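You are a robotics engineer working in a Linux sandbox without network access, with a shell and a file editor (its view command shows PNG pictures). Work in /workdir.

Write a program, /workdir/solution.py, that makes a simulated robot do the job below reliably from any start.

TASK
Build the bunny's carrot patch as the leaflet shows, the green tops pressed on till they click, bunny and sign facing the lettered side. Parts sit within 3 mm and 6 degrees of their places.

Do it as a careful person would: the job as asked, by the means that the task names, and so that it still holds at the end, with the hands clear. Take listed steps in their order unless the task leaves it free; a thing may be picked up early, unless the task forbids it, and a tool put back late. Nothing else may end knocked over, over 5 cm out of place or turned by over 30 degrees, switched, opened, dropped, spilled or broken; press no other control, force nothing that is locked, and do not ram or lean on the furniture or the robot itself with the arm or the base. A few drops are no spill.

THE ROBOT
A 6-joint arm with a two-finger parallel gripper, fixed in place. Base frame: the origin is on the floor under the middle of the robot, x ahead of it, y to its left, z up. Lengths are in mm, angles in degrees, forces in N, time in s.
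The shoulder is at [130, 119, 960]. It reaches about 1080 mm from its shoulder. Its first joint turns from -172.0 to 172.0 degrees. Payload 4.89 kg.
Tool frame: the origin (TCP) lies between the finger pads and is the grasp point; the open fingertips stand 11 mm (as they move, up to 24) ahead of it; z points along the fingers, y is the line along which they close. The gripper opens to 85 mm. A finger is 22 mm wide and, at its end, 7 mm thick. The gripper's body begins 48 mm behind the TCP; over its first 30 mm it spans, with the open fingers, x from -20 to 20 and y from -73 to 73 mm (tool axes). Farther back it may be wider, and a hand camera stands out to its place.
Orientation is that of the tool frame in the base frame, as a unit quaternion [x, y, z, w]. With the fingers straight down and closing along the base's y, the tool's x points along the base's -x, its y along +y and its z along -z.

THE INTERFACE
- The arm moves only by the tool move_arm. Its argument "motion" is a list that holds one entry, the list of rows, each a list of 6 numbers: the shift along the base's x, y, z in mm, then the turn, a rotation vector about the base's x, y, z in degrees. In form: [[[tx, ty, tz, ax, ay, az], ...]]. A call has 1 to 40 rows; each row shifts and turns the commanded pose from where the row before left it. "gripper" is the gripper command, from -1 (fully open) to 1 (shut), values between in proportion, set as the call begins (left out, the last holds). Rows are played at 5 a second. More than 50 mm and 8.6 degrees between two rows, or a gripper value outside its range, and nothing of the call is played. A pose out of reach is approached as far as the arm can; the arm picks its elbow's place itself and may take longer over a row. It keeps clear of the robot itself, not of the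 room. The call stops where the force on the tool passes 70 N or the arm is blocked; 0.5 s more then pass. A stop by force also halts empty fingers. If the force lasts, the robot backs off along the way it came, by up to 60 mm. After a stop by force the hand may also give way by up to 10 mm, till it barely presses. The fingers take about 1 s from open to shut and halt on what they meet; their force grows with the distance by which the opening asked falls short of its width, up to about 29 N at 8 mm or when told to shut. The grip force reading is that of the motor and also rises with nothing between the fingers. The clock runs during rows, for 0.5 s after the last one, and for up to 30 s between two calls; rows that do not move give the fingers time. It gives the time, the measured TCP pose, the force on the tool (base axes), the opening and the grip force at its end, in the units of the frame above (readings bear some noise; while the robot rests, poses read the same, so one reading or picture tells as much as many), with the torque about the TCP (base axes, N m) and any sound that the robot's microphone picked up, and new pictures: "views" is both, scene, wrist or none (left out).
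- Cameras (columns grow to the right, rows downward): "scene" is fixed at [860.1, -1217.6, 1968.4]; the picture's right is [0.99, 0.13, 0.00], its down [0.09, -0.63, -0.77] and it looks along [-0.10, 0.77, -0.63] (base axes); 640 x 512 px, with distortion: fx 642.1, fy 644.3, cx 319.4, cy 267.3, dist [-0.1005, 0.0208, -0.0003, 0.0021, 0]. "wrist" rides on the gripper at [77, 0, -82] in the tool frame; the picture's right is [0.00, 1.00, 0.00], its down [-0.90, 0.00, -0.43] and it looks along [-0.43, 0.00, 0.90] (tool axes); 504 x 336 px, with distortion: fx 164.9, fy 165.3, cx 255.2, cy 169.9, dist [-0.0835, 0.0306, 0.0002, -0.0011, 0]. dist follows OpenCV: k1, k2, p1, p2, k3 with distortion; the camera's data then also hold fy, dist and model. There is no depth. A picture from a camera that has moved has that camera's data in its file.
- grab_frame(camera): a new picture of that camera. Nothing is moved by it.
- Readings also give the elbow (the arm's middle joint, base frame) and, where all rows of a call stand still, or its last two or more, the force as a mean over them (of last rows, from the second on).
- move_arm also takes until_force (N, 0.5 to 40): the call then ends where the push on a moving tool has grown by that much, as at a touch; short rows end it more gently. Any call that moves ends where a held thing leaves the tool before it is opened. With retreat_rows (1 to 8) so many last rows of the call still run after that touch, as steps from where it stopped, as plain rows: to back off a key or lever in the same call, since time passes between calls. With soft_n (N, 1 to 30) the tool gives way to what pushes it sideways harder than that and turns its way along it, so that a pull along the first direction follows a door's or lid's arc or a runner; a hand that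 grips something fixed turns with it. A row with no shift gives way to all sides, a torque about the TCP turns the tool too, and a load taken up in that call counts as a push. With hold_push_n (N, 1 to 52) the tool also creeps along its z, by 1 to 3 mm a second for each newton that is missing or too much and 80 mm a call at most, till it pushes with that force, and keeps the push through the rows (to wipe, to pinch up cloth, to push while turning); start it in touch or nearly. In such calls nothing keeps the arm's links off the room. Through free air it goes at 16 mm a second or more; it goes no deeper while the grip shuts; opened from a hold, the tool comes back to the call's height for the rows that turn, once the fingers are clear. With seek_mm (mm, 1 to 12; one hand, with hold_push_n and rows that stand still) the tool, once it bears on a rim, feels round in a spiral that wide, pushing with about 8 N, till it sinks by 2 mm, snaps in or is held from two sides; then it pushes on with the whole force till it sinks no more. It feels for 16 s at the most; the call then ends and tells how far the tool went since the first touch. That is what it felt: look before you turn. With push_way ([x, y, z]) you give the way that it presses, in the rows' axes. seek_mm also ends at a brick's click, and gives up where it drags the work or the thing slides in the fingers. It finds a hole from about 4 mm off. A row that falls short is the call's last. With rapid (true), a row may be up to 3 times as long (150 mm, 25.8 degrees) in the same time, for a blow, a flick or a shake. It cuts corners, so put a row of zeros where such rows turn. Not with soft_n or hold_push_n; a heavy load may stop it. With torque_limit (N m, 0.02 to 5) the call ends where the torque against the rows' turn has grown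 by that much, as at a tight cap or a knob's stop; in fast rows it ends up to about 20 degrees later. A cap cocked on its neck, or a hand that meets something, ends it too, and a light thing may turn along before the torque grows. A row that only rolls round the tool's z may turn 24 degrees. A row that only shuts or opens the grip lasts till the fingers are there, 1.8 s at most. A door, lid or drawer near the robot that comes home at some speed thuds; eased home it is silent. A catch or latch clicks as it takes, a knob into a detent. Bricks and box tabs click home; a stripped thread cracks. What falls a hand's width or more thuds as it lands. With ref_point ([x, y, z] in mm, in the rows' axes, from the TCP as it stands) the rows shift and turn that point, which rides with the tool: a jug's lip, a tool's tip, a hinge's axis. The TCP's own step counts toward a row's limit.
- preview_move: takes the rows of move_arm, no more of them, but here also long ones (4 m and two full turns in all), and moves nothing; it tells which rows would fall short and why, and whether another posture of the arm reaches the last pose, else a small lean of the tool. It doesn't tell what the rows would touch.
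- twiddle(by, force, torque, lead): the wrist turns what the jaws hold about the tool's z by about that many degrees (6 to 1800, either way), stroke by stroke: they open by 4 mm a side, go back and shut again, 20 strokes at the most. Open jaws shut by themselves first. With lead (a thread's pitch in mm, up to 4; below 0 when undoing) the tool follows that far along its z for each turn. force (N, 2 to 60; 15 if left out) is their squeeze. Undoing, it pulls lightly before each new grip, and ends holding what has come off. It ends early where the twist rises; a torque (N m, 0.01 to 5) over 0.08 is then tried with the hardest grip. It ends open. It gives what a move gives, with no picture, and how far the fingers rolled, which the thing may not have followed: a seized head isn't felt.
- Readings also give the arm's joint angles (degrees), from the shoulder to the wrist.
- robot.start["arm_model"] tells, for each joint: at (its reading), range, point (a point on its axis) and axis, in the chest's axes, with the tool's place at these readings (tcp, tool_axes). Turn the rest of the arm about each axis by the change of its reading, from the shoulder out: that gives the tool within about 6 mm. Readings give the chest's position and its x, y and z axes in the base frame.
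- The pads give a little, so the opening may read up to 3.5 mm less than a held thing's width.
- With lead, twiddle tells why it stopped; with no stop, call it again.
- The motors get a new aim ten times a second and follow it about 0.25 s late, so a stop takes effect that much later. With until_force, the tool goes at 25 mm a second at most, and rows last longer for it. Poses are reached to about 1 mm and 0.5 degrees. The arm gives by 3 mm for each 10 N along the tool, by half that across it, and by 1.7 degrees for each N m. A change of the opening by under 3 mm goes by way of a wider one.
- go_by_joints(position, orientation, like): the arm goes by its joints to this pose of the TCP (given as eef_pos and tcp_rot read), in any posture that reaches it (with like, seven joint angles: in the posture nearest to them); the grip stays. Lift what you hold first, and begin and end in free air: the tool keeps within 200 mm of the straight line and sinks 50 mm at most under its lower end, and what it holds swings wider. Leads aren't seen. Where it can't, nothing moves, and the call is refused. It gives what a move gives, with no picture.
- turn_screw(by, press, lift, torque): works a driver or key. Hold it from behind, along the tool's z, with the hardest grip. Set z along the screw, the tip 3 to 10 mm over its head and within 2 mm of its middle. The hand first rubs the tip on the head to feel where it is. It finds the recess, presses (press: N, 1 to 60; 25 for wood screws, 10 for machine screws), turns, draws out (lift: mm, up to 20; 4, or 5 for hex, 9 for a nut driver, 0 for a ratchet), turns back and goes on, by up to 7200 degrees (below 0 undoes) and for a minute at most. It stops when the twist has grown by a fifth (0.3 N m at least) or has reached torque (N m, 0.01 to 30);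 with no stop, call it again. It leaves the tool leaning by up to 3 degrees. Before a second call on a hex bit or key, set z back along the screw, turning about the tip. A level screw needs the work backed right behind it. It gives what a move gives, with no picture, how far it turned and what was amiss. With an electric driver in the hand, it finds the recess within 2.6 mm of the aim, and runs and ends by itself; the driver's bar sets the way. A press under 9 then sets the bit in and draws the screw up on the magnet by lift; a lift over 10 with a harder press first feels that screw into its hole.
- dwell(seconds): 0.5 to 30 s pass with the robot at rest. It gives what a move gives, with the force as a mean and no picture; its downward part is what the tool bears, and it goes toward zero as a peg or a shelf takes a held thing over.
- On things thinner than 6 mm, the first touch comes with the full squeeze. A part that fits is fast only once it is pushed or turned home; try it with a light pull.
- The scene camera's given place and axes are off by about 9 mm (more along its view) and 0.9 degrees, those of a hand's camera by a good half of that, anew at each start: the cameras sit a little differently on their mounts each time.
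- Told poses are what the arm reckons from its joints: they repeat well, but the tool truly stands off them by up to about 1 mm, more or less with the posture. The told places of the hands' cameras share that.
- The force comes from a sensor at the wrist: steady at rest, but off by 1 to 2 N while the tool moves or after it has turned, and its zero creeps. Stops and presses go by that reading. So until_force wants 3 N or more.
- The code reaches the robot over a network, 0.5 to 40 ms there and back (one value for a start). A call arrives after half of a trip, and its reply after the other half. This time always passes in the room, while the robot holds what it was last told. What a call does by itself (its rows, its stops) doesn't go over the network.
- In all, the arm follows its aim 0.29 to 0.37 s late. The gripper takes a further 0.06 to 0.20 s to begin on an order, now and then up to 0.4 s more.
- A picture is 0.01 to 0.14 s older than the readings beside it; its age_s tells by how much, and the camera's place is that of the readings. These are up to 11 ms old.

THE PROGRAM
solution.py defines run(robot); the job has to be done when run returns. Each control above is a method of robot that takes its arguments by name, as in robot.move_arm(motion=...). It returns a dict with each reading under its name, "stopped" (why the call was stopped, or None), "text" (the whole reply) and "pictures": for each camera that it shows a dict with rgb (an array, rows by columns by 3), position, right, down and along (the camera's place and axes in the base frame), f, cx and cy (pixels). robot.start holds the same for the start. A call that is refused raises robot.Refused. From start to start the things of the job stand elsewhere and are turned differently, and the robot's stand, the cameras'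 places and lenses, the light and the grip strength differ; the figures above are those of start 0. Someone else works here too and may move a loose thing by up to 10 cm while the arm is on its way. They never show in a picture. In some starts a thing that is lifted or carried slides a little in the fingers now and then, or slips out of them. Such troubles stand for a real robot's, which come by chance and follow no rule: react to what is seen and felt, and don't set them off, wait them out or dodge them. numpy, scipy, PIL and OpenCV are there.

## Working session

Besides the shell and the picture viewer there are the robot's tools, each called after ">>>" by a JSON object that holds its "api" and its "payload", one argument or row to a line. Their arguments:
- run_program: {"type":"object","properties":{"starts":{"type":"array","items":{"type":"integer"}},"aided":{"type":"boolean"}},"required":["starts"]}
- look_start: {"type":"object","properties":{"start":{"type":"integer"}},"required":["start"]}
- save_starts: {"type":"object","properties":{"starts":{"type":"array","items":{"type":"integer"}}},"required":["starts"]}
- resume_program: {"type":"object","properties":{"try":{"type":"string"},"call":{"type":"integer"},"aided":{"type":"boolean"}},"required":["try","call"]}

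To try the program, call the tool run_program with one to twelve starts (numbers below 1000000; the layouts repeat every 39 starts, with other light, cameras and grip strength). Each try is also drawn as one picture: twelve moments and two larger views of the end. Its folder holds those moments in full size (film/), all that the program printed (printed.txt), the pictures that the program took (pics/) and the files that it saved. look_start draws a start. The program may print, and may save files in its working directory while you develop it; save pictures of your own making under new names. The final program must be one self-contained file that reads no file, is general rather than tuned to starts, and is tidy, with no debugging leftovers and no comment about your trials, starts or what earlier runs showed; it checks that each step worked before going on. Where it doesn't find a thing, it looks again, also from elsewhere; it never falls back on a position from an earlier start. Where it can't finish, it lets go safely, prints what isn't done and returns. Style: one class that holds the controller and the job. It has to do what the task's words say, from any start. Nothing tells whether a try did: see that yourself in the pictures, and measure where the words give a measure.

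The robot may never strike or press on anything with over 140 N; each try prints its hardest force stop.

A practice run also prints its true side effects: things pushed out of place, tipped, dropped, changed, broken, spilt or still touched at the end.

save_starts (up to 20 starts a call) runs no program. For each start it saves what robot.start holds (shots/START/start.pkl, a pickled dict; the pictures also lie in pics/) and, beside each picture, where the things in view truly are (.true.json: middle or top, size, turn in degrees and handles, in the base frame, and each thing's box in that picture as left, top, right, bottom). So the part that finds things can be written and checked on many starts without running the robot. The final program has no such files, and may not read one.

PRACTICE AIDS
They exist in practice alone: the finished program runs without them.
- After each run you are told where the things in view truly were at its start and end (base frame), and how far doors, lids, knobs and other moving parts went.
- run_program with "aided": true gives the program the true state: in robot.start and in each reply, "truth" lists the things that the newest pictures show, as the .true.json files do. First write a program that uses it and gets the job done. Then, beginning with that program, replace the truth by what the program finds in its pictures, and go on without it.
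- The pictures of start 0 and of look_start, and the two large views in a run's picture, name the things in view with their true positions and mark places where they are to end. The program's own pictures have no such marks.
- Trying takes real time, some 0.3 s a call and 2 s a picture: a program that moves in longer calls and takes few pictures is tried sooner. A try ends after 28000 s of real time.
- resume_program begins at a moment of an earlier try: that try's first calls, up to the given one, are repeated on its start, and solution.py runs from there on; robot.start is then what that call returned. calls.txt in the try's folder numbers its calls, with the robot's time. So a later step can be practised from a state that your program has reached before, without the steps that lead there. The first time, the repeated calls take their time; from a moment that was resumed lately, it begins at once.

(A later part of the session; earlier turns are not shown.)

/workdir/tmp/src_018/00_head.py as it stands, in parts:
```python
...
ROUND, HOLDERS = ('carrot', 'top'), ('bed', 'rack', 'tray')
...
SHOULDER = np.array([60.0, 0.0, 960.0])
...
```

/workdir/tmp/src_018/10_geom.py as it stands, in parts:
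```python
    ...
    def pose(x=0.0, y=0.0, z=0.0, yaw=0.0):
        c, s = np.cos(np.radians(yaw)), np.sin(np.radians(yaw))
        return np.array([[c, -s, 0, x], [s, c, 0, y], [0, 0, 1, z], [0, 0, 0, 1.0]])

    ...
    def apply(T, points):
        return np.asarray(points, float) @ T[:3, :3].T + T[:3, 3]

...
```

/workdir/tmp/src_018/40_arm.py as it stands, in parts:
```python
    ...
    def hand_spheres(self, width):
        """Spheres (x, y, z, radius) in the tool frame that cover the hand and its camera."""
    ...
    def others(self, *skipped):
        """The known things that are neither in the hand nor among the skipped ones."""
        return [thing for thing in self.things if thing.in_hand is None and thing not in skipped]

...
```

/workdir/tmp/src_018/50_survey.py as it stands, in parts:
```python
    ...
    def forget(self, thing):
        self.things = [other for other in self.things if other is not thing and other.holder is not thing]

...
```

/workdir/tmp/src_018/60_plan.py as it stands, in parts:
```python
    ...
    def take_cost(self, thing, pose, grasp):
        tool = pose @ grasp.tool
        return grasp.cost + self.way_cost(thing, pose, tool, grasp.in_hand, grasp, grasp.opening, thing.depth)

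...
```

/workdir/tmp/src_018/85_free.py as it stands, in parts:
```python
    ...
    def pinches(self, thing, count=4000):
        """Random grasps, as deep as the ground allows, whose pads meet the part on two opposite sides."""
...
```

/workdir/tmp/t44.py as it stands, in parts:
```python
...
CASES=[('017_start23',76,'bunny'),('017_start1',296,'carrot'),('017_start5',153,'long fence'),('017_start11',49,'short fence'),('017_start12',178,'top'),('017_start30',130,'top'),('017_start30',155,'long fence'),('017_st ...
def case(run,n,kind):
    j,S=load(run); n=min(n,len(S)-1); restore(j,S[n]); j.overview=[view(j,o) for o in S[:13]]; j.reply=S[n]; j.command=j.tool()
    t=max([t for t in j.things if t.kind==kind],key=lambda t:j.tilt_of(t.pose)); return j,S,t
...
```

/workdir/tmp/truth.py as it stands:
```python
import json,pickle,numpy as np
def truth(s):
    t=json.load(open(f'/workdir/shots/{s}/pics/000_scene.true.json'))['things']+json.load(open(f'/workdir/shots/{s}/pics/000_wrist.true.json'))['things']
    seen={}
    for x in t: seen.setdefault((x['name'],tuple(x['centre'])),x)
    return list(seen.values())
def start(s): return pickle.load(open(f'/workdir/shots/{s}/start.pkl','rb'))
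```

>>> {"api": "run_program", "payload": {
  "starts": [0,14,15,17,18,31,32,33,34,35,36,37],
  "aided": true
}}

```text
start 0: the program ran to its end; ended at 520 s after 249 calls; force stops 0; side effects: none; picture: runs/018_start0/film.png
truly, at the start (base frame, mm): garden bed middle [587.0, 197.0, 783.0], turned 159.0 degrees; short picket fence middle [322.0, 413.0, 772.0], turned -71.0 degrees; long picket fence middle [417.0, 445.0, 772.0], turned -71.0 degrees; long picket fence middle [464.0, 461.0, 772.0], turned -71.0 degrees; wooden carrot middle [724.0, -142.0, 781.0], turned 25.0 degrees; wooden carrot middle [880.0, -207.0, 781.0], turned 69.0 degrees; wooden carrot middle [989.0, -103.0, 781.0], turned 119.0 degrees; wooden bunny middle [915.0, 122.0, 805.0], turned -40.0 degrees; carrot sign middle [834.0, 63.0, 811.0], turned -45.0 degrees; carrot top middle [724.0, -25.0, 787.0], turned -45.0 degrees; carrot top middle [768.0, -69.0, 787.0], turned -45.0 degrees; carrot top middle [812.0, -113.0, 787.0], turned -45.0 degrees; parts holder middle [817.0, -18.0, 756.0], turned -45.0 degrees
truly, at the end (base frame, mm): garden bed middle [587.0, 197.0, 783.0], turned 159.0 degrees; short picket fence middle [679.0, 160.0, 796.0], turned -111.0 degrees; short picket fence middle [493.0, 234.0, 796.0], turned -111.0 degrees; long picket fence middle [562.0, 136.0, 796.0], turned 159.0 degrees; long picket fence middle [611.0, 259.0, 796.0], turned -22.0 degrees; wooden carrot middle [643.0, 201.0, 789.0], turned -42.0 degrees; wooden carrot middle [550.0, 238.0, 789.0], turned 32.0 degrees; wooden carrot middle [595.0, 219.0, 789.0], turned 68.0 degrees; wooden bunny middle [538.0, 188.0, 813.0], turned 159.0 degrees; carrot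 sign middle [617.0, 158.0, 813.0], turned 158.0 degrees; carrot top middle [596.0, 219.0, 845.0], turned 15.0 degrees; carrot top middle [551.0, 238.0, 845.0], turned 33.0 degrees; carrot top middle [644.0, 201.0, 845.0], turned 15.0 degrees; leaflet middle [799.0, 382.0, 873.0], turned -45.0 degrees; parts holder middle [817.0, -18.0, 756.0], turned -45.0 degrees; fence holder middle [393.0, 437.0, 750.0], turned -71.0 degrees
The carrot patch is built.
++++++++++++

start 14: the program ran to its end; ended at 530 s after 257 calls; force stops 0; side effects: none; picture: runs/018_start14/film.png
truly, at the start (base frame, mm): garden bed middle [506.0, -441.0, 783.0], turned -67.0 degrees; short picket fence middle [443.0, -159.0, 772.0], turned -60.0 degrees; short picket fence middle [487.0, -134.0, 772.0], turned -60.0 degrees; long picket fence middle [530.0, -109.0, 772.0], turned -60.0 degrees; long picket fence middle [573.0, -84.0, 772.0], turned -60.0 degrees; wooden carrot middle [395.0, -615.0, 781.0], turned -95.0 degrees; wooden carrot middle [344.0, -799.0, 781.0], turned -17.0 degrees; wooden carrot middle [517.0, -612.0, 781.0], turned -87.0 degrees; wooden bunny middle [625.0, -811.0, 805.0], turned 91.0 degrees; carrot sign middle [583.0, -716.0, 811.0], turned -92.0 degrees; carrot top middle [444.0, -695.0, 787.0], turned -92.0 degrees; carrot top middle [442.0, -757.0, 787.0], turned -92.0 degrees; carrot top middle [440.0, -819.0, 787.0], turned -92.0 degrees; fence holder middle [508.0, -121.0, 750.0], turned -60.0 degrees
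truly, at the end (base frame, mm): garden bed middle [506.0, -441.0, 783.0], turned -67.0 degrees; short picket fence middle [466.0, -349.0, 796.0], turned 23.0 degrees; short picket fence middle [546.0, -533.0, 796.0], turned 23.0 degrees; long picket fence middle [567.0, -414.0, 796.0], turned -66.0 degrees; long picket fence middle [445.0, -467.0, 796.0], turned -66.0 degrees; wooden carrot middle [464.0, -405.0, 789.0], turned -30.0 degrees; wooden carrot middle [504.0, -496.0, 789.0], turned -24.0 degrees; wooden carrot middle [485.0, -451.0, 789.0], turned -138.0 degrees; wooden bunny middle [547.0, -470.0, 813.0], turned -66.0 degrees; carrot sign middle [513.0, -391.0, 813.0], turned -67.0 degrees; carrot top middle [504.0, -496.0, 845.0], turned -138.0 degrees; carrot top middle [465.0, -406.0, 845.0], turned -30.0 degrees; carrot top middle [484.0, -451.0, 845.0], turned -138.0 degrees; leaflet middle [754.0, -495.0, 873.0], turned -93.0 degrees; parts holder middle [512.0, -758.0, 756.0], turned -92.0 degrees
The carrot patch is built.
++++++++++++

start 15: the program ran to its end; ended at 526 s after 247 calls; force stops 0; side effects: none; picture: runs/018_start15/film.png
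truly, at the start (base frame, mm): garden bed middle [443.0, -242.0, 783.0], turned 162.0 degrees; short picket fence middle [392.0, 50.0, 772.0], turned -103.0 degrees; short picket fence middle [441.0, 38.0, 772.0], turned -103.0 degrees; long picket fence middle [490.0, 27.0, 772.0], turned -103.0 degrees; long picket fence middle [539.0, 16.0, 772.0], turned -103.0 degrees; wooden carrot middle [599.0, -389.0, 781.0], turned -139.0 degrees; wooden carrot middle [396.0, -402.0, 781.0], turned 58.0 degrees; wooden carrot middle [627.0, -282.0, 781.0], turned -103.0 degrees; wooden bunny middle [550.0, -716.0, 805.0], turned 92.0 degrees; carrot sign middle [586.0, -495.0, 811.0], turned -79.0 degrees; carrot top middle [445.0, -506.0, 787.0], turned -79.0 degrees; carrot top middle [457.0, -567.0, 787.0], turned -79.0 degrees; carrot top middle [469.0, -628.0, 787.0], turned -79.0 degrees; parts holder middle [526.0, -553.0, 756.0], turned -79.0 degrees; leaflet middle [770.0, -297.0, 873.0], turned -92.0 degrees
truly, at the end (base frame, mm): garden bed middle [443.0, -243.0, 783.0], turned 162.0 degrees; short picket fence middle [538.0, -274.0, 796.0], turned -108.0 degrees; short picket fence middle [348.0, -212.0, 796.0], turned -108.0 degrees; long picket fence middle [423.0, -306.0, 796.0], turned -18.0 degrees; long picket fence middle [463.0, -180.0, 796.0], turned -18.0 degrees; wooden carrot middle [498.0, -235.0, 789.0], turned 173.0 degrees; wooden carrot middle [449.0, -220.0, 789.0], turned 40.0 degrees; wooden carrot middle [402.0, -203.0, 789.0], turned -121.0 degrees; wooden bunny middle [395.0, -254.0, 813.0], turned 162.0 degrees; carrot sign middle [475.0, -281.0, 813.0], turned 162.0 degrees; carrot top middle [402.0, -204.0, 845.0], turned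 -90.0 degrees; carrot top middle [450.0, -220.0, 845.0], turned 18.0 degrees; carrot top middle [498.0, -234.0, 845.0], turned 90.0 degrees; leaflet middle [770.0, -297.0, 873.0], turned -92.0 degrees; parts holder middle [526.0, -553.0, 756.0], turned -79.0 degrees; fence holder middle [465.0, 33.0, 750.0], turned -103.0 degrees
The carrot patch is built.
++++++++++++

start 17: the program ran to its end; ended at 498 s after 249 calls; force stops 0; side effects: none; picture: runs/018_start17/film.png
truly, at the start (base frame, mm): garden bed middle [406.0, -412.0, 783.0], turned 98.0 degrees; short picket fence middle [429.0, -149.0, 772.0], turned -84.0 degrees; short picket fence middle [478.0, -144.0, 772.0], turned -84.0 degrees; long picket fence middle [528.0, -138.0, 772.0], turned -84.0 degrees; long picket fence middle [578.0, -133.0, 772.0], turned -84.0 degrees; wooden carrot middle [308.0, -602.0, 781.0], turned -122.0 degrees; wooden carrot middle [434.0, -865.0, 781.0], turned -152.0 degrees; wooden carrot middle [679.0, -708.0, 781.0], turned -97.0 degrees; wooden bunny middle [506.0, -578.0, 805.0], turned -151.0 degrees; carrot sign middle [531.0, -680.0, 811.0], turned -90.0 degrees; carrot top middle [391.0, -664.0, 787.0], turned -90.0 degrees; carrot top middle [391.0, -726.0, 787.0], turned -90.0 degrees; carrot top middle [391.0, -788.0, 787.0], turned -90.0 degrees; fence holder middle [503.0, -141.0, 750.0], turned -84.0 degrees; leaflet middle [735.0, -445.0, 873.0], turned -90.0 degrees
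truly, at the end (base frame, mm): garden bed middle [406.0, -412.0, 783.0], turned 98.0 degrees; short picket fence middle [420.0, -511.0, 796.0], turned 8.0 degrees; short picket fence middle [391.0, -313.0, 796.0], turned 8.0 degrees; long picket fence middle [340.0, -422.0, 796.0], turned -82.0 degrees; long picket fence middle [472.0, -403.0, 796.0], turned -82.0 degrees; wooden carrot middle [436.0, -459.0, 789.0], turned 157.0 degrees; wooden carrot middle [430.0, -408.0, 789.0], turned 156.0 degrees; wooden carrot middle [423.0, -359.0, 789.0], turned 121.0 degrees; wooden bunny middle [374.0, -375.0, 813.0], turned 98.0 degrees; carrot sign middle [386.0, -457.0, 813.0], turned 98.0 degrees; carrot top middle [437.0, -460.0, 845.0], turned -46.0 degrees; carrot top middle [429.0, -407.0, 845.0], turned 135.0 degrees; carrot top middle [422.0, -359.0, 845.0], turned -154.0 degrees; leaflet middle [735.0, -445.0, 873.0], turned -90.0 degrees; parts holder middle [461.0, -725.0, 756.0], turned -90.0 degrees; fence holder middle [503.0, -141.0, 750.0], turned -84.0 degrees
The carrot patch is built.
++++++++++++

start 18: the program ran to its end; ended at 519 s after 255 calls; force stops 0; side effects: none; picture: runs/018_start18/film.png
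truly, at the start (base frame, mm): garden bed middle [505.0, -306.0, 783.0], turned -87.0 degrees; short picket fence middle [392.0, 25.0, 772.0], turned -119.0 degrees; short picket fence middle [435.0, 1.0, 772.0], turned -119.0 degrees; long picket fence middle [479.0, -24.0, 772.0], turned -119.0 degrees; long picket fence middle [523.0, -48.0, 772.0], turned -119.0 degrees; wooden carrot middle [628.0, -191.0, 781.0], turned -61.0 degrees; wooden carrot middle [634.0, -530.0, 781.0], turned -161.0 degrees; wooden carrot middle [563.0, -733.0, 781.0], turned 148.0 degrees; wooden bunny middle [376.0, -367.0, 805.0], turned 67.0 degrees; carrot sign middle [546.0, -526.0, 811.0], turned -91.0 degrees; carrot top middle [406.0, -508.0, 787.0], turned -91.0 degrees; carrot top middle [405.0, -570.0, 787.0], turned -91.0 degrees; carrot top middle [404.0, -632.0, 787.0], turned -91.0 degrees; leaflet middle [785.0, -295.0, 873.0], turned -90.0 degrees; parts holder middle [475.0, -570.0, 756.0], turned -91.0 degrees
truly, at the end (base frame, mm): garden bed middle [505.0, -306.0, 783.0], turned -87.0 degrees; short picket fence middle [499.0, -206.0, 796.0], turned -176.0 degrees; short picket fence middle [510.0, -406.0, 796.0], turned -176.0 degrees; long picket fence middle [571.0, -302.0, 796.0], turned 93.0 degrees; long picket fence middle [439.0, -310.0, 796.0], turned -87.0 degrees; wooden carrot middle [478.0, -258.0, 789.0], turned -57.0 degrees; wooden carrot middle [480.0, -308.0, 789.0], turned 142.0 degrees; wooden carrot middle [483.0, -357.0, 789.0], turned -104.0 degrees; wooden bunny middle [533.0, -346.0, 813.0], turned -87.0 degrees; carrot sign middle [528.0, -262.0, 813.0], turned -87.0 degrees; carrot top middle [482.0, -358.0, 845.0], turned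 -159.0 degrees; carrot top middle [481.0, -309.0, 845.0], turned -51.0 degrees; carrot top middle [478.0, -259.0, 845.0], turned -51.0 degrees; leaflet middle [785.0, -295.0, 873.0], turned -90.0 degrees; parts holder middle [475.0, -570.0, 756.0], turned -91.0 degrees
The carrot patch is built.
++++++++++++

start 31: the program ran to its end; ended at 513 s after 249 calls; force stops 0; side effects: none; picture: runs/018_start31/film.png
truly, at the start (base frame, mm): garden bed middle [560.0, -219.0, 783.0], turned -176.0 degrees; short picket fence middle [566.0, 30.0, 772.0], turned -91.0 degrees; short picket fence middle [616.0, 29.0, 772.0], turned -91.0 degrees; long picket fence middle [666.0, 28.0, 772.0], turned -91.0 degrees; long picket fence middle [716.0, 27.0, 772.0], turned -91.0 degrees; wooden carrot middle [497.0, -348.0, 781.0], turned 57.0 degrees; wooden carrot middle [595.0, -356.0, 781.0], turned 116.0 degrees; wooden carrot middle [685.0, -743.0, 781.0], turned -67.0 degrees; wooden bunny middle [526.0, -410.0, 805.0], turned -104.0 degrees; carrot sign middle [698.0, -516.0, 811.0], turned -94.0 degrees; carrot top middle [559.0, -490.0, 787.0], turned -94.0 degrees; carrot top middle [555.0, -552.0, 787.0], turned -94.0 degrees; carrot top middle [550.0, -614.0, 787.0], turned -94.0 degrees
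truly, at the end (base frame, mm): garden bed middle [560.0, -219.0, 783.0], turned -176.0 degrees; short picket fence middle [660.0, -211.0, 796.0], turned -86.0 degrees; short picket fence middle [461.0, -226.0, 796.0], turned -86.0 degrees; long picket fence middle [565.0, -285.0, 796.0], turned 4.0 degrees; long picket fence middle [556.0, -153.0, 796.0], turned 4.0 degrees; wooden carrot middle [508.0, -199.0, 789.0], turned 77.0 degrees; wooden carrot middle [609.0, -190.0, 789.0], turned 75.0 degrees; wooden carrot middle [558.0, -195.0, 789.0], turned -48.0 degrees; wooden bunny middle [520.0, -248.0, 813.0], turned -176.0 degrees; carrot sign middle [603.0, -242.0, 813.0], turned -176.0 degrees; carrot top middle [608.0, -191.0, 845.0], turned -122.0 degrees; carrot top middle [559.0, -195.0, 845.0], turned 4.0 degrees; carrot top middle [508.0, -200.0, 845.0], turned -68.0 degrees; leaflet middle [865.0, -208.0, 873.0], turned -93.0 degrees; fence holder middle [641.0, 29.0, 750.0], turned -91.0 degrees; parts holder middle [625.0, -556.0, 756.0], turned -94.0 degrees
The carrot patch is built.
++++++++++++

start 32: the program ran to its end; ended at 489 s after 249 calls; force stops 0; side effects: none; picture: runs/018_start32/film.png
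truly, at the start (base frame, mm): garden bed middle [452.0, -340.0, 783.0], turned -86.0 degrees; short picket fence middle [376.0, -24.0, 772.0], turned -82.0 degrees; short picket fence middle [426.0, -17.0, 772.0], turned -82.0 degrees; long picket fence middle [475.0, -11.0, 772.0], turned -82.0 degrees; long picket fence middle [525.0, -4.0, 772.0], turned -82.0 degrees; wooden carrot middle [607.0, -316.0, 781.0], turned -12.0 degrees; wooden carrot middle [669.0, -742.0, 781.0], turned 8.0 degrees; wooden carrot middle [657.0, -620.0, 781.0], turned -90.0 degrees; wooden bunny middle [341.0, -490.0, 805.0], turned -94.0 degrees; carrot sign middle [531.0, -580.0, 811.0], turned -90.0 degrees; carrot top middle [391.0, -564.0, 787.0], turned -90.0 degrees; carrot top middle [391.0, -626.0, 787.0], turned -90.0 degrees; carrot top middle [391.0, -688.0, 787.0], turned -90.0 degrees; leaflet middle [735.0, -345.0, 873.0], turned -90.0 degrees; fence holder middle [450.0, -14.0, 750.0], turned -82.0 degrees
truly, at the end (base frame, mm): garden bed middle [452.0, -340.0, 783.0], turned -86.0 degrees; short picket fence middle [460.0, -441.0, 796.0], turned 4.0 degrees; short picket fence middle [445.0, -241.0, 796.0], turned 4.0 degrees; long picket fence middle [518.0, -335.0, 796.0], turned -86.0 degrees; long picket fence middle [386.0, -346.0, 796.0], turned -86.0 degrees; wooden carrot middle [424.0, -292.0, 789.0], turned 7.0 degrees; wooden carrot middle [429.0, -342.0, 789.0], turned 117.0 degrees; wooden carrot middle [432.0, -392.0, 789.0], turned 124.0 degrees; wooden bunny middle [482.0, -381.0, 813.0], turned -85.0 degrees; carrot sign middle [475.0, -296.0, 813.0], turned -86.0 degrees; carrot top middle [425.0, -292.0, 845.0], turned -49.0 degrees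; carrot top middle [433.0, -393.0, 845.0], turned -31.0 degrees; carrot top middle [428.0, -341.0, 845.0], turned 131.0 degrees; leaflet middle [735.0, -345.0, 873.0], turned -90.0 degrees; parts holder middle [461.0, -625.0, 756.0], turned -90.0 degrees
The carrot patch is built.
++++++++++++

start 33: the program ran to its end; ended at 624 s after 304 calls; force stops 0; side effects: none; picture: runs/018_start33/film.png
truly, at the start (base frame, mm): garden bed middle [524.0, -359.0, 783.0], turned 130.0 degrees; short picket fence middle [501.0, 23.0, 772.0], turned -118.0 degrees; short picket fence middle [545.0, -1.0, 772.0], turned -118.0 degrees; long picket fence middle [590.0, -25.0, 772.0], turned -118.0 degrees; long picket fence middle [634.0, -49.0, 772.0], turned -118.0 degrees; wooden carrot middle [699.0, -397.0, 781.0], turned -138.0 degrees; wooden carrot middle [749.0, -614.0, 781.0], turned -44.0 degrees; wooden carrot middle [812.0, -642.0, 781.0], turned -24.0 degrees; wooden bunny middle [392.0, -589.0, 805.0], turned -137.0 degrees; carrot sign middle [614.0, -591.0, 811.0], turned -89.0 degrees; carrot top middle [474.0, -577.0, 787.0], turned -89.0 degrees; carrot top middle [475.0, -639.0, 787.0], turned -89.0 degrees; carrot top middle [476.0, -701.0, 787.0], turned -89.0 degrees; fence holder middle [568.0, -13.0, 750.0], turned -118.0 degrees
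truly, at the end (base frame, mm): garden bed middle [524.0, -359.0, 783.0], turned 130.0 degrees; short picket fence middle [589.0, -436.0, 796.0], turned 40.0 degrees; short picket fence middle [460.0, -283.0, 796.0], turned 40.0 degrees; long picket fence middle [475.0, -402.0, 796.0], turned 130.0 degrees; long picket fence middle [575.0, -317.0, 796.0], turned 130.0 degrees; wooden carrot middle [575.0, -382.0, 789.0], turned 127.0 degrees; wooden carrot middle [510.0, -305.0, 789.0], turned -10.0 degrees; wooden carrot middle [543.0, -343.0, 789.0], turned -105.0 degrees; wooden bunny middle [478.0, -344.0, 813.0], turned 130.0 degrees; carrot sign middle [531.0, -408.0, 813.0], turned 130.0 degrees; carrot top middle [542.0, -343.0, 845.0], turned 167.0 degrees; carrot top middle [576.0, -382.0, 845.0], turned -13.0 degrees; carrot top middle [510.0, -306.0, 845.0], turned -122.0 degrees; parts holder middle [545.0, -637.0, 756.0], turned -89.0 degrees; leaflet middle [835.0, -345.0, 873.0], turned -90.0 degrees
The carrot patch is built.
++++++1+++++

start 34: the program ran to its end; ended at 497 s after 257 calls; force stops 0; side effects: none; picture: runs/018_start34/film.png
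truly, at the start (base frame, mm): garden bed middle [548.0, -321.0, 783.0], turned -101.0 degrees; short picket fence middle [469.0, -35.0, 772.0], turned -98.0 degrees; short picket fence middle [519.0, -41.0, 772.0], turned -98.0 degrees; long picket fence middle [568.0, -48.0, 772.0], turned -98.0 degrees; long picket fence middle [618.0, -55.0, 772.0], turned -98.0 degrees; wooden carrot middle [822.0, -670.0, 781.0], turned -67.0 degrees; wooden carrot middle [635.0, -482.0, 781.0], turned 71.0 degrees; wooden carrot middle [498.0, -489.0, 781.0], turned 153.0 degrees; wooden bunny middle [702.0, -505.0, 805.0], turned -113.0 degrees; carrot sign middle [631.0, -580.0, 811.0], turned -90.0 degrees; carrot top middle [491.0, -564.0, 787.0], turned -90.0 degrees; carrot top middle [491.0, -626.0, 787.0], turned -90.0 degrees; carrot top middle [491.0, -688.0, 787.0], turned -90.0 degrees; fence holder middle [544.0, -45.0, 750.0], turned -98.0 degrees; leaflet middle [835.0, -345.0, 873.0], turned -90.0 degrees
truly, at the end (base frame, mm): garden bed middle [548.0, -321.0, 783.0], turned -101.0 degrees; short picket fence middle [567.0, -222.0, 796.0], turned -11.0 degrees; short picket fence middle [529.0, -418.0, 796.0], turned -11.0 degrees; long picket fence middle [613.0, -333.0, 796.0], turned -101.0 degrees; long picket fence middle [483.0, -309.0, 796.0], turned -101.0 degrees; wooden carrot middle [514.0, -366.0, 789.0], turned -3.0 degrees; wooden carrot middle [524.0, -315.0, 789.0], turned -30.0 degrees; wooden carrot middle [533.0, -267.0, 789.0], turned -173.0 degrees; wooden bunny middle [566.0, -367.0, 813.0], turned -101.0 degrees; carrot sign middle [582.0, -284.0, 813.0], turned -101.0 degrees; carrot top middle [524.0, -316.0, 845.0], turned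 -64.0 degrees; carrot top middle [515.0, -367.0, 845.0], turned -46.0 degrees; carrot top middle [534.0, -268.0, 845.0], turned -64.0 degrees; leaflet middle [835.0, -345.0, 873.0], turned -90.0 degrees; parts holder middle [561.0, -625.0, 756.0], turned -90.0 degrees; fence holder middle [544.0, -45.0, 750.0], turned -98.0 degrees
The carrot patch is built.
++++++++++++

start 35: the program ran to its end; ended at 523 s after 259 calls; force stops 0; side effects: none; picture: runs/018_start35/film.png
truly, at the start (base frame, mm): garden bed middle [611.0, -283.0, 783.0], turned -84.0 degrees; short picket fence middle [472.0, 88.0, 772.0], turned -128.0 degrees; short picket fence middle [512.0, 57.0, 772.0], turned -128.0 degrees; long picket fence middle [551.0, 27.0, 772.0], turned -128.0 degrees; long picket fence middle [590.0, -4.0, 772.0], turned -128.0 degrees; wooden carrot middle [411.0, -244.0, 781.0], turned 59.0 degrees; wooden carrot middle [519.0, -442.0, 781.0], turned 45.0 degrees; wooden carrot middle [397.0, -612.0, 781.0], turned 47.0 degrees; wooden bunny middle [718.0, -550.0, 805.0], turned -122.0 degrees; carrot sign middle [662.0, -599.0, 811.0], turned -108.0 degrees; carrot top middle [533.0, -541.0, 787.0], turned -108.0 degrees; carrot top middle [514.0, -600.0, 787.0], turned -108.0 degrees; carrot top middle [495.0, -660.0, 787.0], turned -108.0 degrees
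truly, at the end (base frame, mm): garden bed middle [611.0, -283.0, 783.0], turned -84.0 degrees; short picket fence middle [602.0, -183.0, 796.0], turned -175.0 degrees; short picket fence middle [620.0, -382.0, 796.0], turned -175.0 degrees; long picket fence middle [676.0, -275.0, 796.0], turned 96.0 degrees; long picket fence middle [545.0, -289.0, 796.0], turned 96.0 degrees; wooden carrot middle [592.0, -334.0, 789.0], turned -10.0 degrees; wooden carrot middle [587.0, -284.0, 789.0], turned -25.0 degrees; wooden carrot middle [582.0, -234.0, 789.0], turned 98.0 degrees; wooden bunny middle [641.0, -321.0, 813.0], turned -85.0 degrees; carrot sign middle [633.0, -237.0, 813.0], turned -84.0 degrees; carrot top middle [592.0, -335.0, 845.0], turned -67.0 degrees; carrot top middle [582.0, -235.0, 845.0], turned -85.0 degrees; carrot top middle [587.0, -285.0, 845.0], turned -85.0 degrees; leaflet middle [835.0, -295.0, 873.0], turned -90.0 degrees; parts holder middle [581.0, -621.0, 756.0], turned -108.0 degrees
The carrot patch is built.
++++++++++++

start 36: the program ran to its end; ended at 511 s after 251 calls; force stops 0; side effects: none; picture: runs/018_start36/film.png
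truly, at the start (base frame, mm): garden bed middle [584.0, -420.0, 783.0], turned 93.0 degrees; short picket fence middle [550.0, -105.0, 772.0], turned -85.0 degrees; short picket fence middle [600.0, -100.0, 772.0], turned -85.0 degrees; long picket fence middle [649.0, -95.0, 772.0], turned -85.0 degrees; long picket fence middle [699.0, -90.0, 772.0], turned -85.0 degrees; wooden carrot middle [821.0, -676.0, 781.0], turned 113.0 degrees; wooden carrot middle [729.0, -419.0, 781.0], turned -93.0 degrees; wooden carrot middle [494.0, -571.0, 781.0], turned 87.0 degrees; wooden bunny middle [522.0, -805.0, 805.0], turned -173.0 degrees; carrot sign middle [711.0, -630.0, 811.0], turned -91.0 degrees; carrot top middle [572.0, -612.0, 787.0], turned -91.0 degrees; carrot top middle [571.0, -674.0, 787.0], turned -91.0 degrees; carrot top middle [570.0, -736.0, 787.0], turned -91.0 degrees
truly, at the end (base frame, mm): garden bed middle [584.0, -420.0, 783.0], turned 93.0 degrees; short picket fence middle [589.0, -520.0, 796.0], turned 3.0 degrees; short picket fence middle [578.0, -320.0, 796.0], turned 3.0 degrees; long picket fence middle [517.0, -424.0, 796.0], turned -87.0 degrees; long picket fence middle [649.0, -416.0, 796.0], turned -87.0 degrees; wooden carrot middle [605.0, -368.0, 789.0], turned 41.0 degrees; wooden carrot middle [610.0, -468.0, 789.0], turned 135.0 degrees; wooden carrot middle [607.0, -419.0, 789.0], turned -150.0 degrees; wooden bunny middle [556.0, -380.0, 813.0], turned 93.0 degrees; carrot sign middle [560.0, -463.0, 813.0], turned 93.0 degrees; carrot top middle [608.0, -419.0, 845.0], turned -50.0 degrees; carrot top middle [611.0, -469.0, 845.0], turned -51.0 degrees; carrot top middle [604.0, -368.0, 845.0], turned -158.0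 degrees; parts holder middle [641.0, -674.0, 756.0], turned -91.0 degrees; leaflet middle [885.0, -395.0, 873.0], turned -90.0 degrees
The carrot patch is built.
++++++++++++

start 37: the program ran to its end; ended at 514 s after 251 calls; force stops 0; side effects: none; picture: runs/018_start37/film.png
truly, at the start (base frame, mm): garden bed middle [441.0, -457.0, 783.0], turned -9.0 degrees; short picket fence middle [385.0, -149.0, 772.0], turned -79.0 degrees; short picket fence middle [434.0, -139.0, 772.0], turned -79.0 degrees; long picket fence middle [483.0, -129.0, 772.0], turned -79.0 degrees; long picket fence middle [532.0, -120.0, 772.0], turned -79.0 degrees; wooden carrot middle [465.0, -584.0, 781.0], turned 86.0 degrees; wooden carrot middle [532.0, -602.0, 781.0], turned 21.0 degrees; wooden carrot middle [305.0, -781.0, 781.0], turned 171.0 degrees; wooden bunny middle [375.0, -898.0, 805.0], turned -137.0 degrees; carrot sign middle [515.0, -687.0, 811.0], turned -90.0 degrees; carrot top middle [375.0, -670.0, 787.0], turned -90.0 degrees; carrot top middle [375.0, -732.0, 787.0], turned -90.0 degrees; carrot top middle [375.0, -794.0, 787.0], turned -90.0 degrees; fence holder middle [459.0, -134.0, 750.0], turned -79.0 degrees; leaflet middle [698.0, -428.0, 873.0], turned -88.0 degrees
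truly, at the end (base frame, mm): garden bed middle [441.0, -457.0, 783.0], turned -9.0 degrees; short picket fence middle [343.0, -442.0, 796.0], turned -98.0 degrees; short picket fence middle [540.0, -471.0, 796.0], turned -98.0 degrees; long picket fence middle [451.0, -392.0, 796.0], turned -9.0 degrees; long picket fence middle [431.0, -522.0, 796.0], turned -8.0 degrees; wooden carrot middle [438.0, -480.0, 789.0], turned 92.0 degrees; wooden carrot middle [387.0, -472.0, 789.0], turned -18.0 degrees; wooden carrot middle [486.0, -488.0, 789.0], turned -167.0 degrees; wooden bunny middle [486.0, -438.0, 813.0], turned -9.0 degrees; carrot sign middle [403.0, -424.0, 813.0], turned -9.0 degrees; carrot top middle [486.0, -489.0, 845.0], turned -80.0 degrees; carrot top middle [387.0, -473.0, 845.0], turned -80.0 degrees; carrot top middle [437.0, -480.0, 845.0], turned -153.0 degrees; leaflet middle [698.0, -428.0, 873.0], turned -88.0 degrees; parts holder middle [445.0, -732.0, 756.0], turned -90.0 degrees
The carrot patch is built.
++++++++++++
```

```bash
cd /workdir; cat runs/018_start33/printed.txt | head; python3 tmp/sm.py 018_start33; python3 tmp/sm.py 017_start23 4; cat > tmp/t45.py <<'E'
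from t44 import *
j,S,t=case(*CASES[0])
import matplotlib; 
E
python3 -c "import matplotlib; print(matplotlib.__version__)"
```

```text
The carrot patch is built.
++++++1+++++

#6 carrot c136: p>bed 9 (26.4,[-4,2,57],24) take(c136) DROP S54 F None [741 -610] z 740-767 vs [-1 -1.8 0.7] t 85.1/85; p>bed 10 (26.4,[-5,1,57],24) take(c159) low-0.4 rel
#7 carrot c178: p>bed 29 (26.4,[-7,12,69],23) take(c178) low0.6 rel p>bed 6 (26.4,[-1,-1,68],8) take(c208) low0.1 rel

#4 bunny c147: S60 F None [684 -812] z 740-754 vs [-1.8 -0.6 -0.3] t 90.0/90; S68 F None [684 -812] z 740-754 vs [-1.8 -0.5 -0.3] t 90.0/90; !there is no way to bring the bunny to it FAILEDTraceback (most recent call last):
  File "<string>", line 1, in <module>
    import matplotlib; print(matplotlib.__version__)
    ^^^^^^^^^^^^^^^^^
ModuleNotFoundError: No module named 'matplotlib'
```

>>> {"api": "look_start", "payload": {
  "start": 23
}}

```text
clock: 0.0
eef_pos: [382.9, -323.8, 1018.3]
tcp_rot: [0.0, 1.0, 0.0, 0.0]
wrist_force: [0.0, 0.0, 0.0]
wrist_torque: [0.0, 0.0, 0.0]
width: 85.3
grip_force: 0.1
joint angles: [-62.1, -4.7, 0.0, 113.0, 108.3, 90.0, -62.1]
elbow: [50.0, 34.1, 1383.9]
chest position: [-0.0, -0.2, 959.8]
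chest axes: [[1.0, 0.0, 0.0], [0.0, 1.0, 0.0], [0.0, 0.0, 1.0]]
pictures: runs/019_start23/pics/000_scene.png, runs/019_start23/pics/000_wrist.png
```

View /workdir/runs/019_start23/pics/000_scene.png

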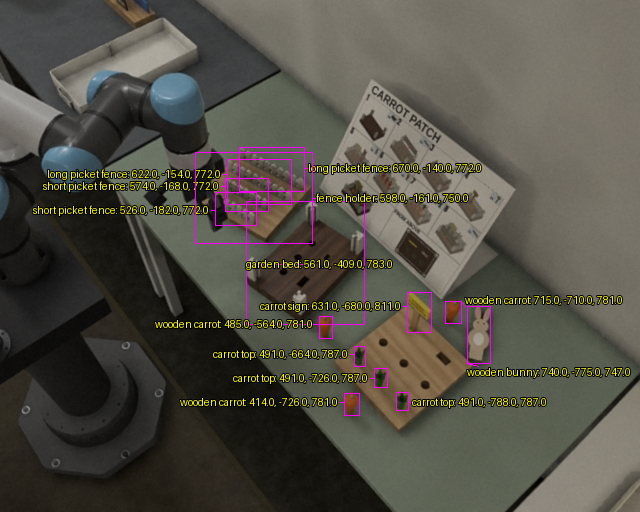

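```bash
cd /workdir; cat > tmp/plot.py <<'E'
from dev import *
def plan_view(j,centre,size=500,k=2,tools=(),path='/workdir/tmp/a.png',extra=()):
    im=np.full((size*k,size*k,3),255,np.uint8)
    def px(p): p=np.asarray(p); return np.c_[(centre[1]-p[...,1].ravel())*k+size*k/2,(centre[0]-p[...,0].ravel())*k+size*k/2].round().astype(np.int32)
    col={'bed':(60,80,120),'tray':(120,180,220),'rack':(120,180,220),'leaflet':(200,200,200),'carrot':(0,120,255),'top':(0,160,0),'bunny':(200,100,200),'sign':(0,200,220)}
    for t in sorted(j.others(),key=lambda t:t.kind not in HOLDERS+('leaflet',)):
        for b in j.shapes[t.kind].solids:
            h=cv2.convexHull(px(j.apply(t.pose,b.corners))); cv2.fillConvexPoly(im,h,col.get(t.kind,(230,230,230))); cv2.polylines(im,[h],True,(0,0,0))
    for r in (800,900,1000,1100): cv2.circle(im,tuple(map(int,px(SHOULDER)[0])),r*k,(180,180,180))
    for tool,w in tools:
        for p in px(j.apply(tool,j.hand_spheres(w)[:,:3])): cv2.circle(im,tuple(map(int,p)),2,(255,0,0),-1)
    for pts in extra:
        for p in px(pts): cv2.circle(im,tuple(map(int,p)),1,(0,0,255),-1)
    if path: cv2.imwrite(path,im)
    return im
E
cat > tmp/t45.py <<'E'
from t44 import *
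from plot import *
j,S,t=case(*CASES[0])
print(t.pose.round(2), [(o.kind,o.pose[:2,3].round()) for o in j.things if o.kind in('carrot','leaflet','tray','bed')])
plan_view(j,(650,-650),600,1)
E
cd tmp; python3 t45.py
```

```text
[[   0.56    0.      0.83  683.61]
 [  -0.83    0.      0.56 -811.63]
 [   0.     -1.      0.    746.6 ]
 [   0.      0.      0.      1.  ]] [('bed', array([ 561., -409.])), ('leaflet', array([ 838., -453.])), ('tray', array([ 560., -725.])), ('carrot', array([ 485., -564.])), ('carrot', array([ 414., -726.])), ('carrot', array([ 714., -710.]))]
```

View /workdir/tmp/a.png

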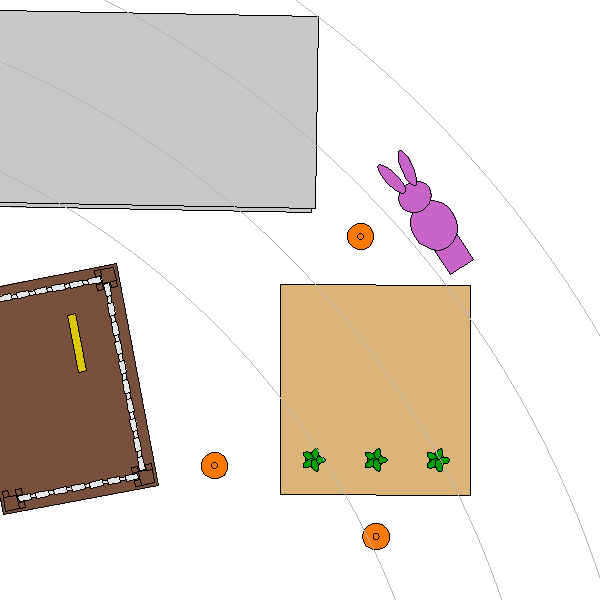

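```bash
cd /workdir/tmp; cat > t45.py <<'E'
from t44 import *
j,S,t=case(*CASES[0])
j.forget([o for o in j.things if o.kind=='carrot' and o.pose[0,3]>700][0])
t0=time.time(); P=[g for _ in range(8) for g in j.pinches(t)]; print(len(P),time.time()-t0)
p0=t.pose
for sh in [(0,0),(0,30),(-3,45),(0,55),(-5,60),(10,45),(20,45),(22,12),(60,0),(0,-60),(-40,-70),(-100,-80)]:
    t.pose=j.pose(*sh)@p0; t0=time.time()
    c=np.array([j.take_cost(t,t.pose,g) for g in P]); k=np.argsort(c)[:3]
    print(sh,np.isfinite(c).sum(),[(round(c[i]),round(P[i].width),P[i].tool[:3,3].round().tolist(),(t.pose@P[i].tool)[2,:3].round(2).tolist()) for i in k if c[i]<200],f'{time.time()-t0:.0f}s')
E
python3 t45.py
```

```text
1917 2.2637276649475098
(0, 0) 2 [(35, 54, [-6.0, -22.0, 101.0], [0.53, 0.16, -0.83]), (36, 56, [-3.0, -18.0, 101.0], [0.67, 0.06, -0.74])] 0s
(0, 30) 1 [(29, 34, [-7.0, -23.0, 108.0], [0.67, 0.2, -0.72])] 0s
(-3, 45) 6 [(24, 45, [-4.0, -23.0, 51.0], [-0.59, -0.18, -0.79]), (28, 34, [-6.0, -25.0, 78.0], [0.63, 0.25, -0.73]), (29, 32, [-7.0, -25.0, 107.0], [-0.56, -0.23, -0.8])] 1s
(0, 55) 6 [(23, 45, [-4.0, -23.0, 51.0], [-0.59, -0.18, -0.79]), (24, 46, [-4.0, -22.0, 46.0], [-0.48, -0.13, -0.87]), (26, 34, [-6.0, -25.0, 78.0], [0.63, 0.25, -0.73])] 1s
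(-5, 60) 7 [(22, 46, [-2.0, -21.0, 50.0], [0.61, 0.11, -0.79]), (23, 45, [-4.0, -23.0, 51.0], [-0.59, -0.18, -0.79]), (23, 46, [-4.0, -22.0, 46.0], [-0.48, -0.13, -0.87])] 1s
(10, 45) 1 [(30, 32, [-7.0, -25.0, 107.0], [-0.56, -0.23, -0.8])] 0s
(20, 45) 0 [] 0s
(22, 12) 0 [] 0s
(60, 0) 0 [] 0s
(0, -60) 0 [] 0s
(-40, -70) 2 [(34, 34, [-20.0, -23.0, 115.0], [0.67, 0.2, -0.72]), (37, 34, [-21.0, -25.0, 116.0], [0.62, 0.25, -0.74])] 0s
(-100, -80) 3 [(25, 34, [-15.0, -24.0, 118.0], [-0.57, -0.22, -0.79]), (36, 34, [-21.0, -25.0, 116.0], [0.62, 0.25, -0.74]), (37, 34, [-20.0, -23.0, 115.0], [0.67, 0.2, -0.72])] 0s
```

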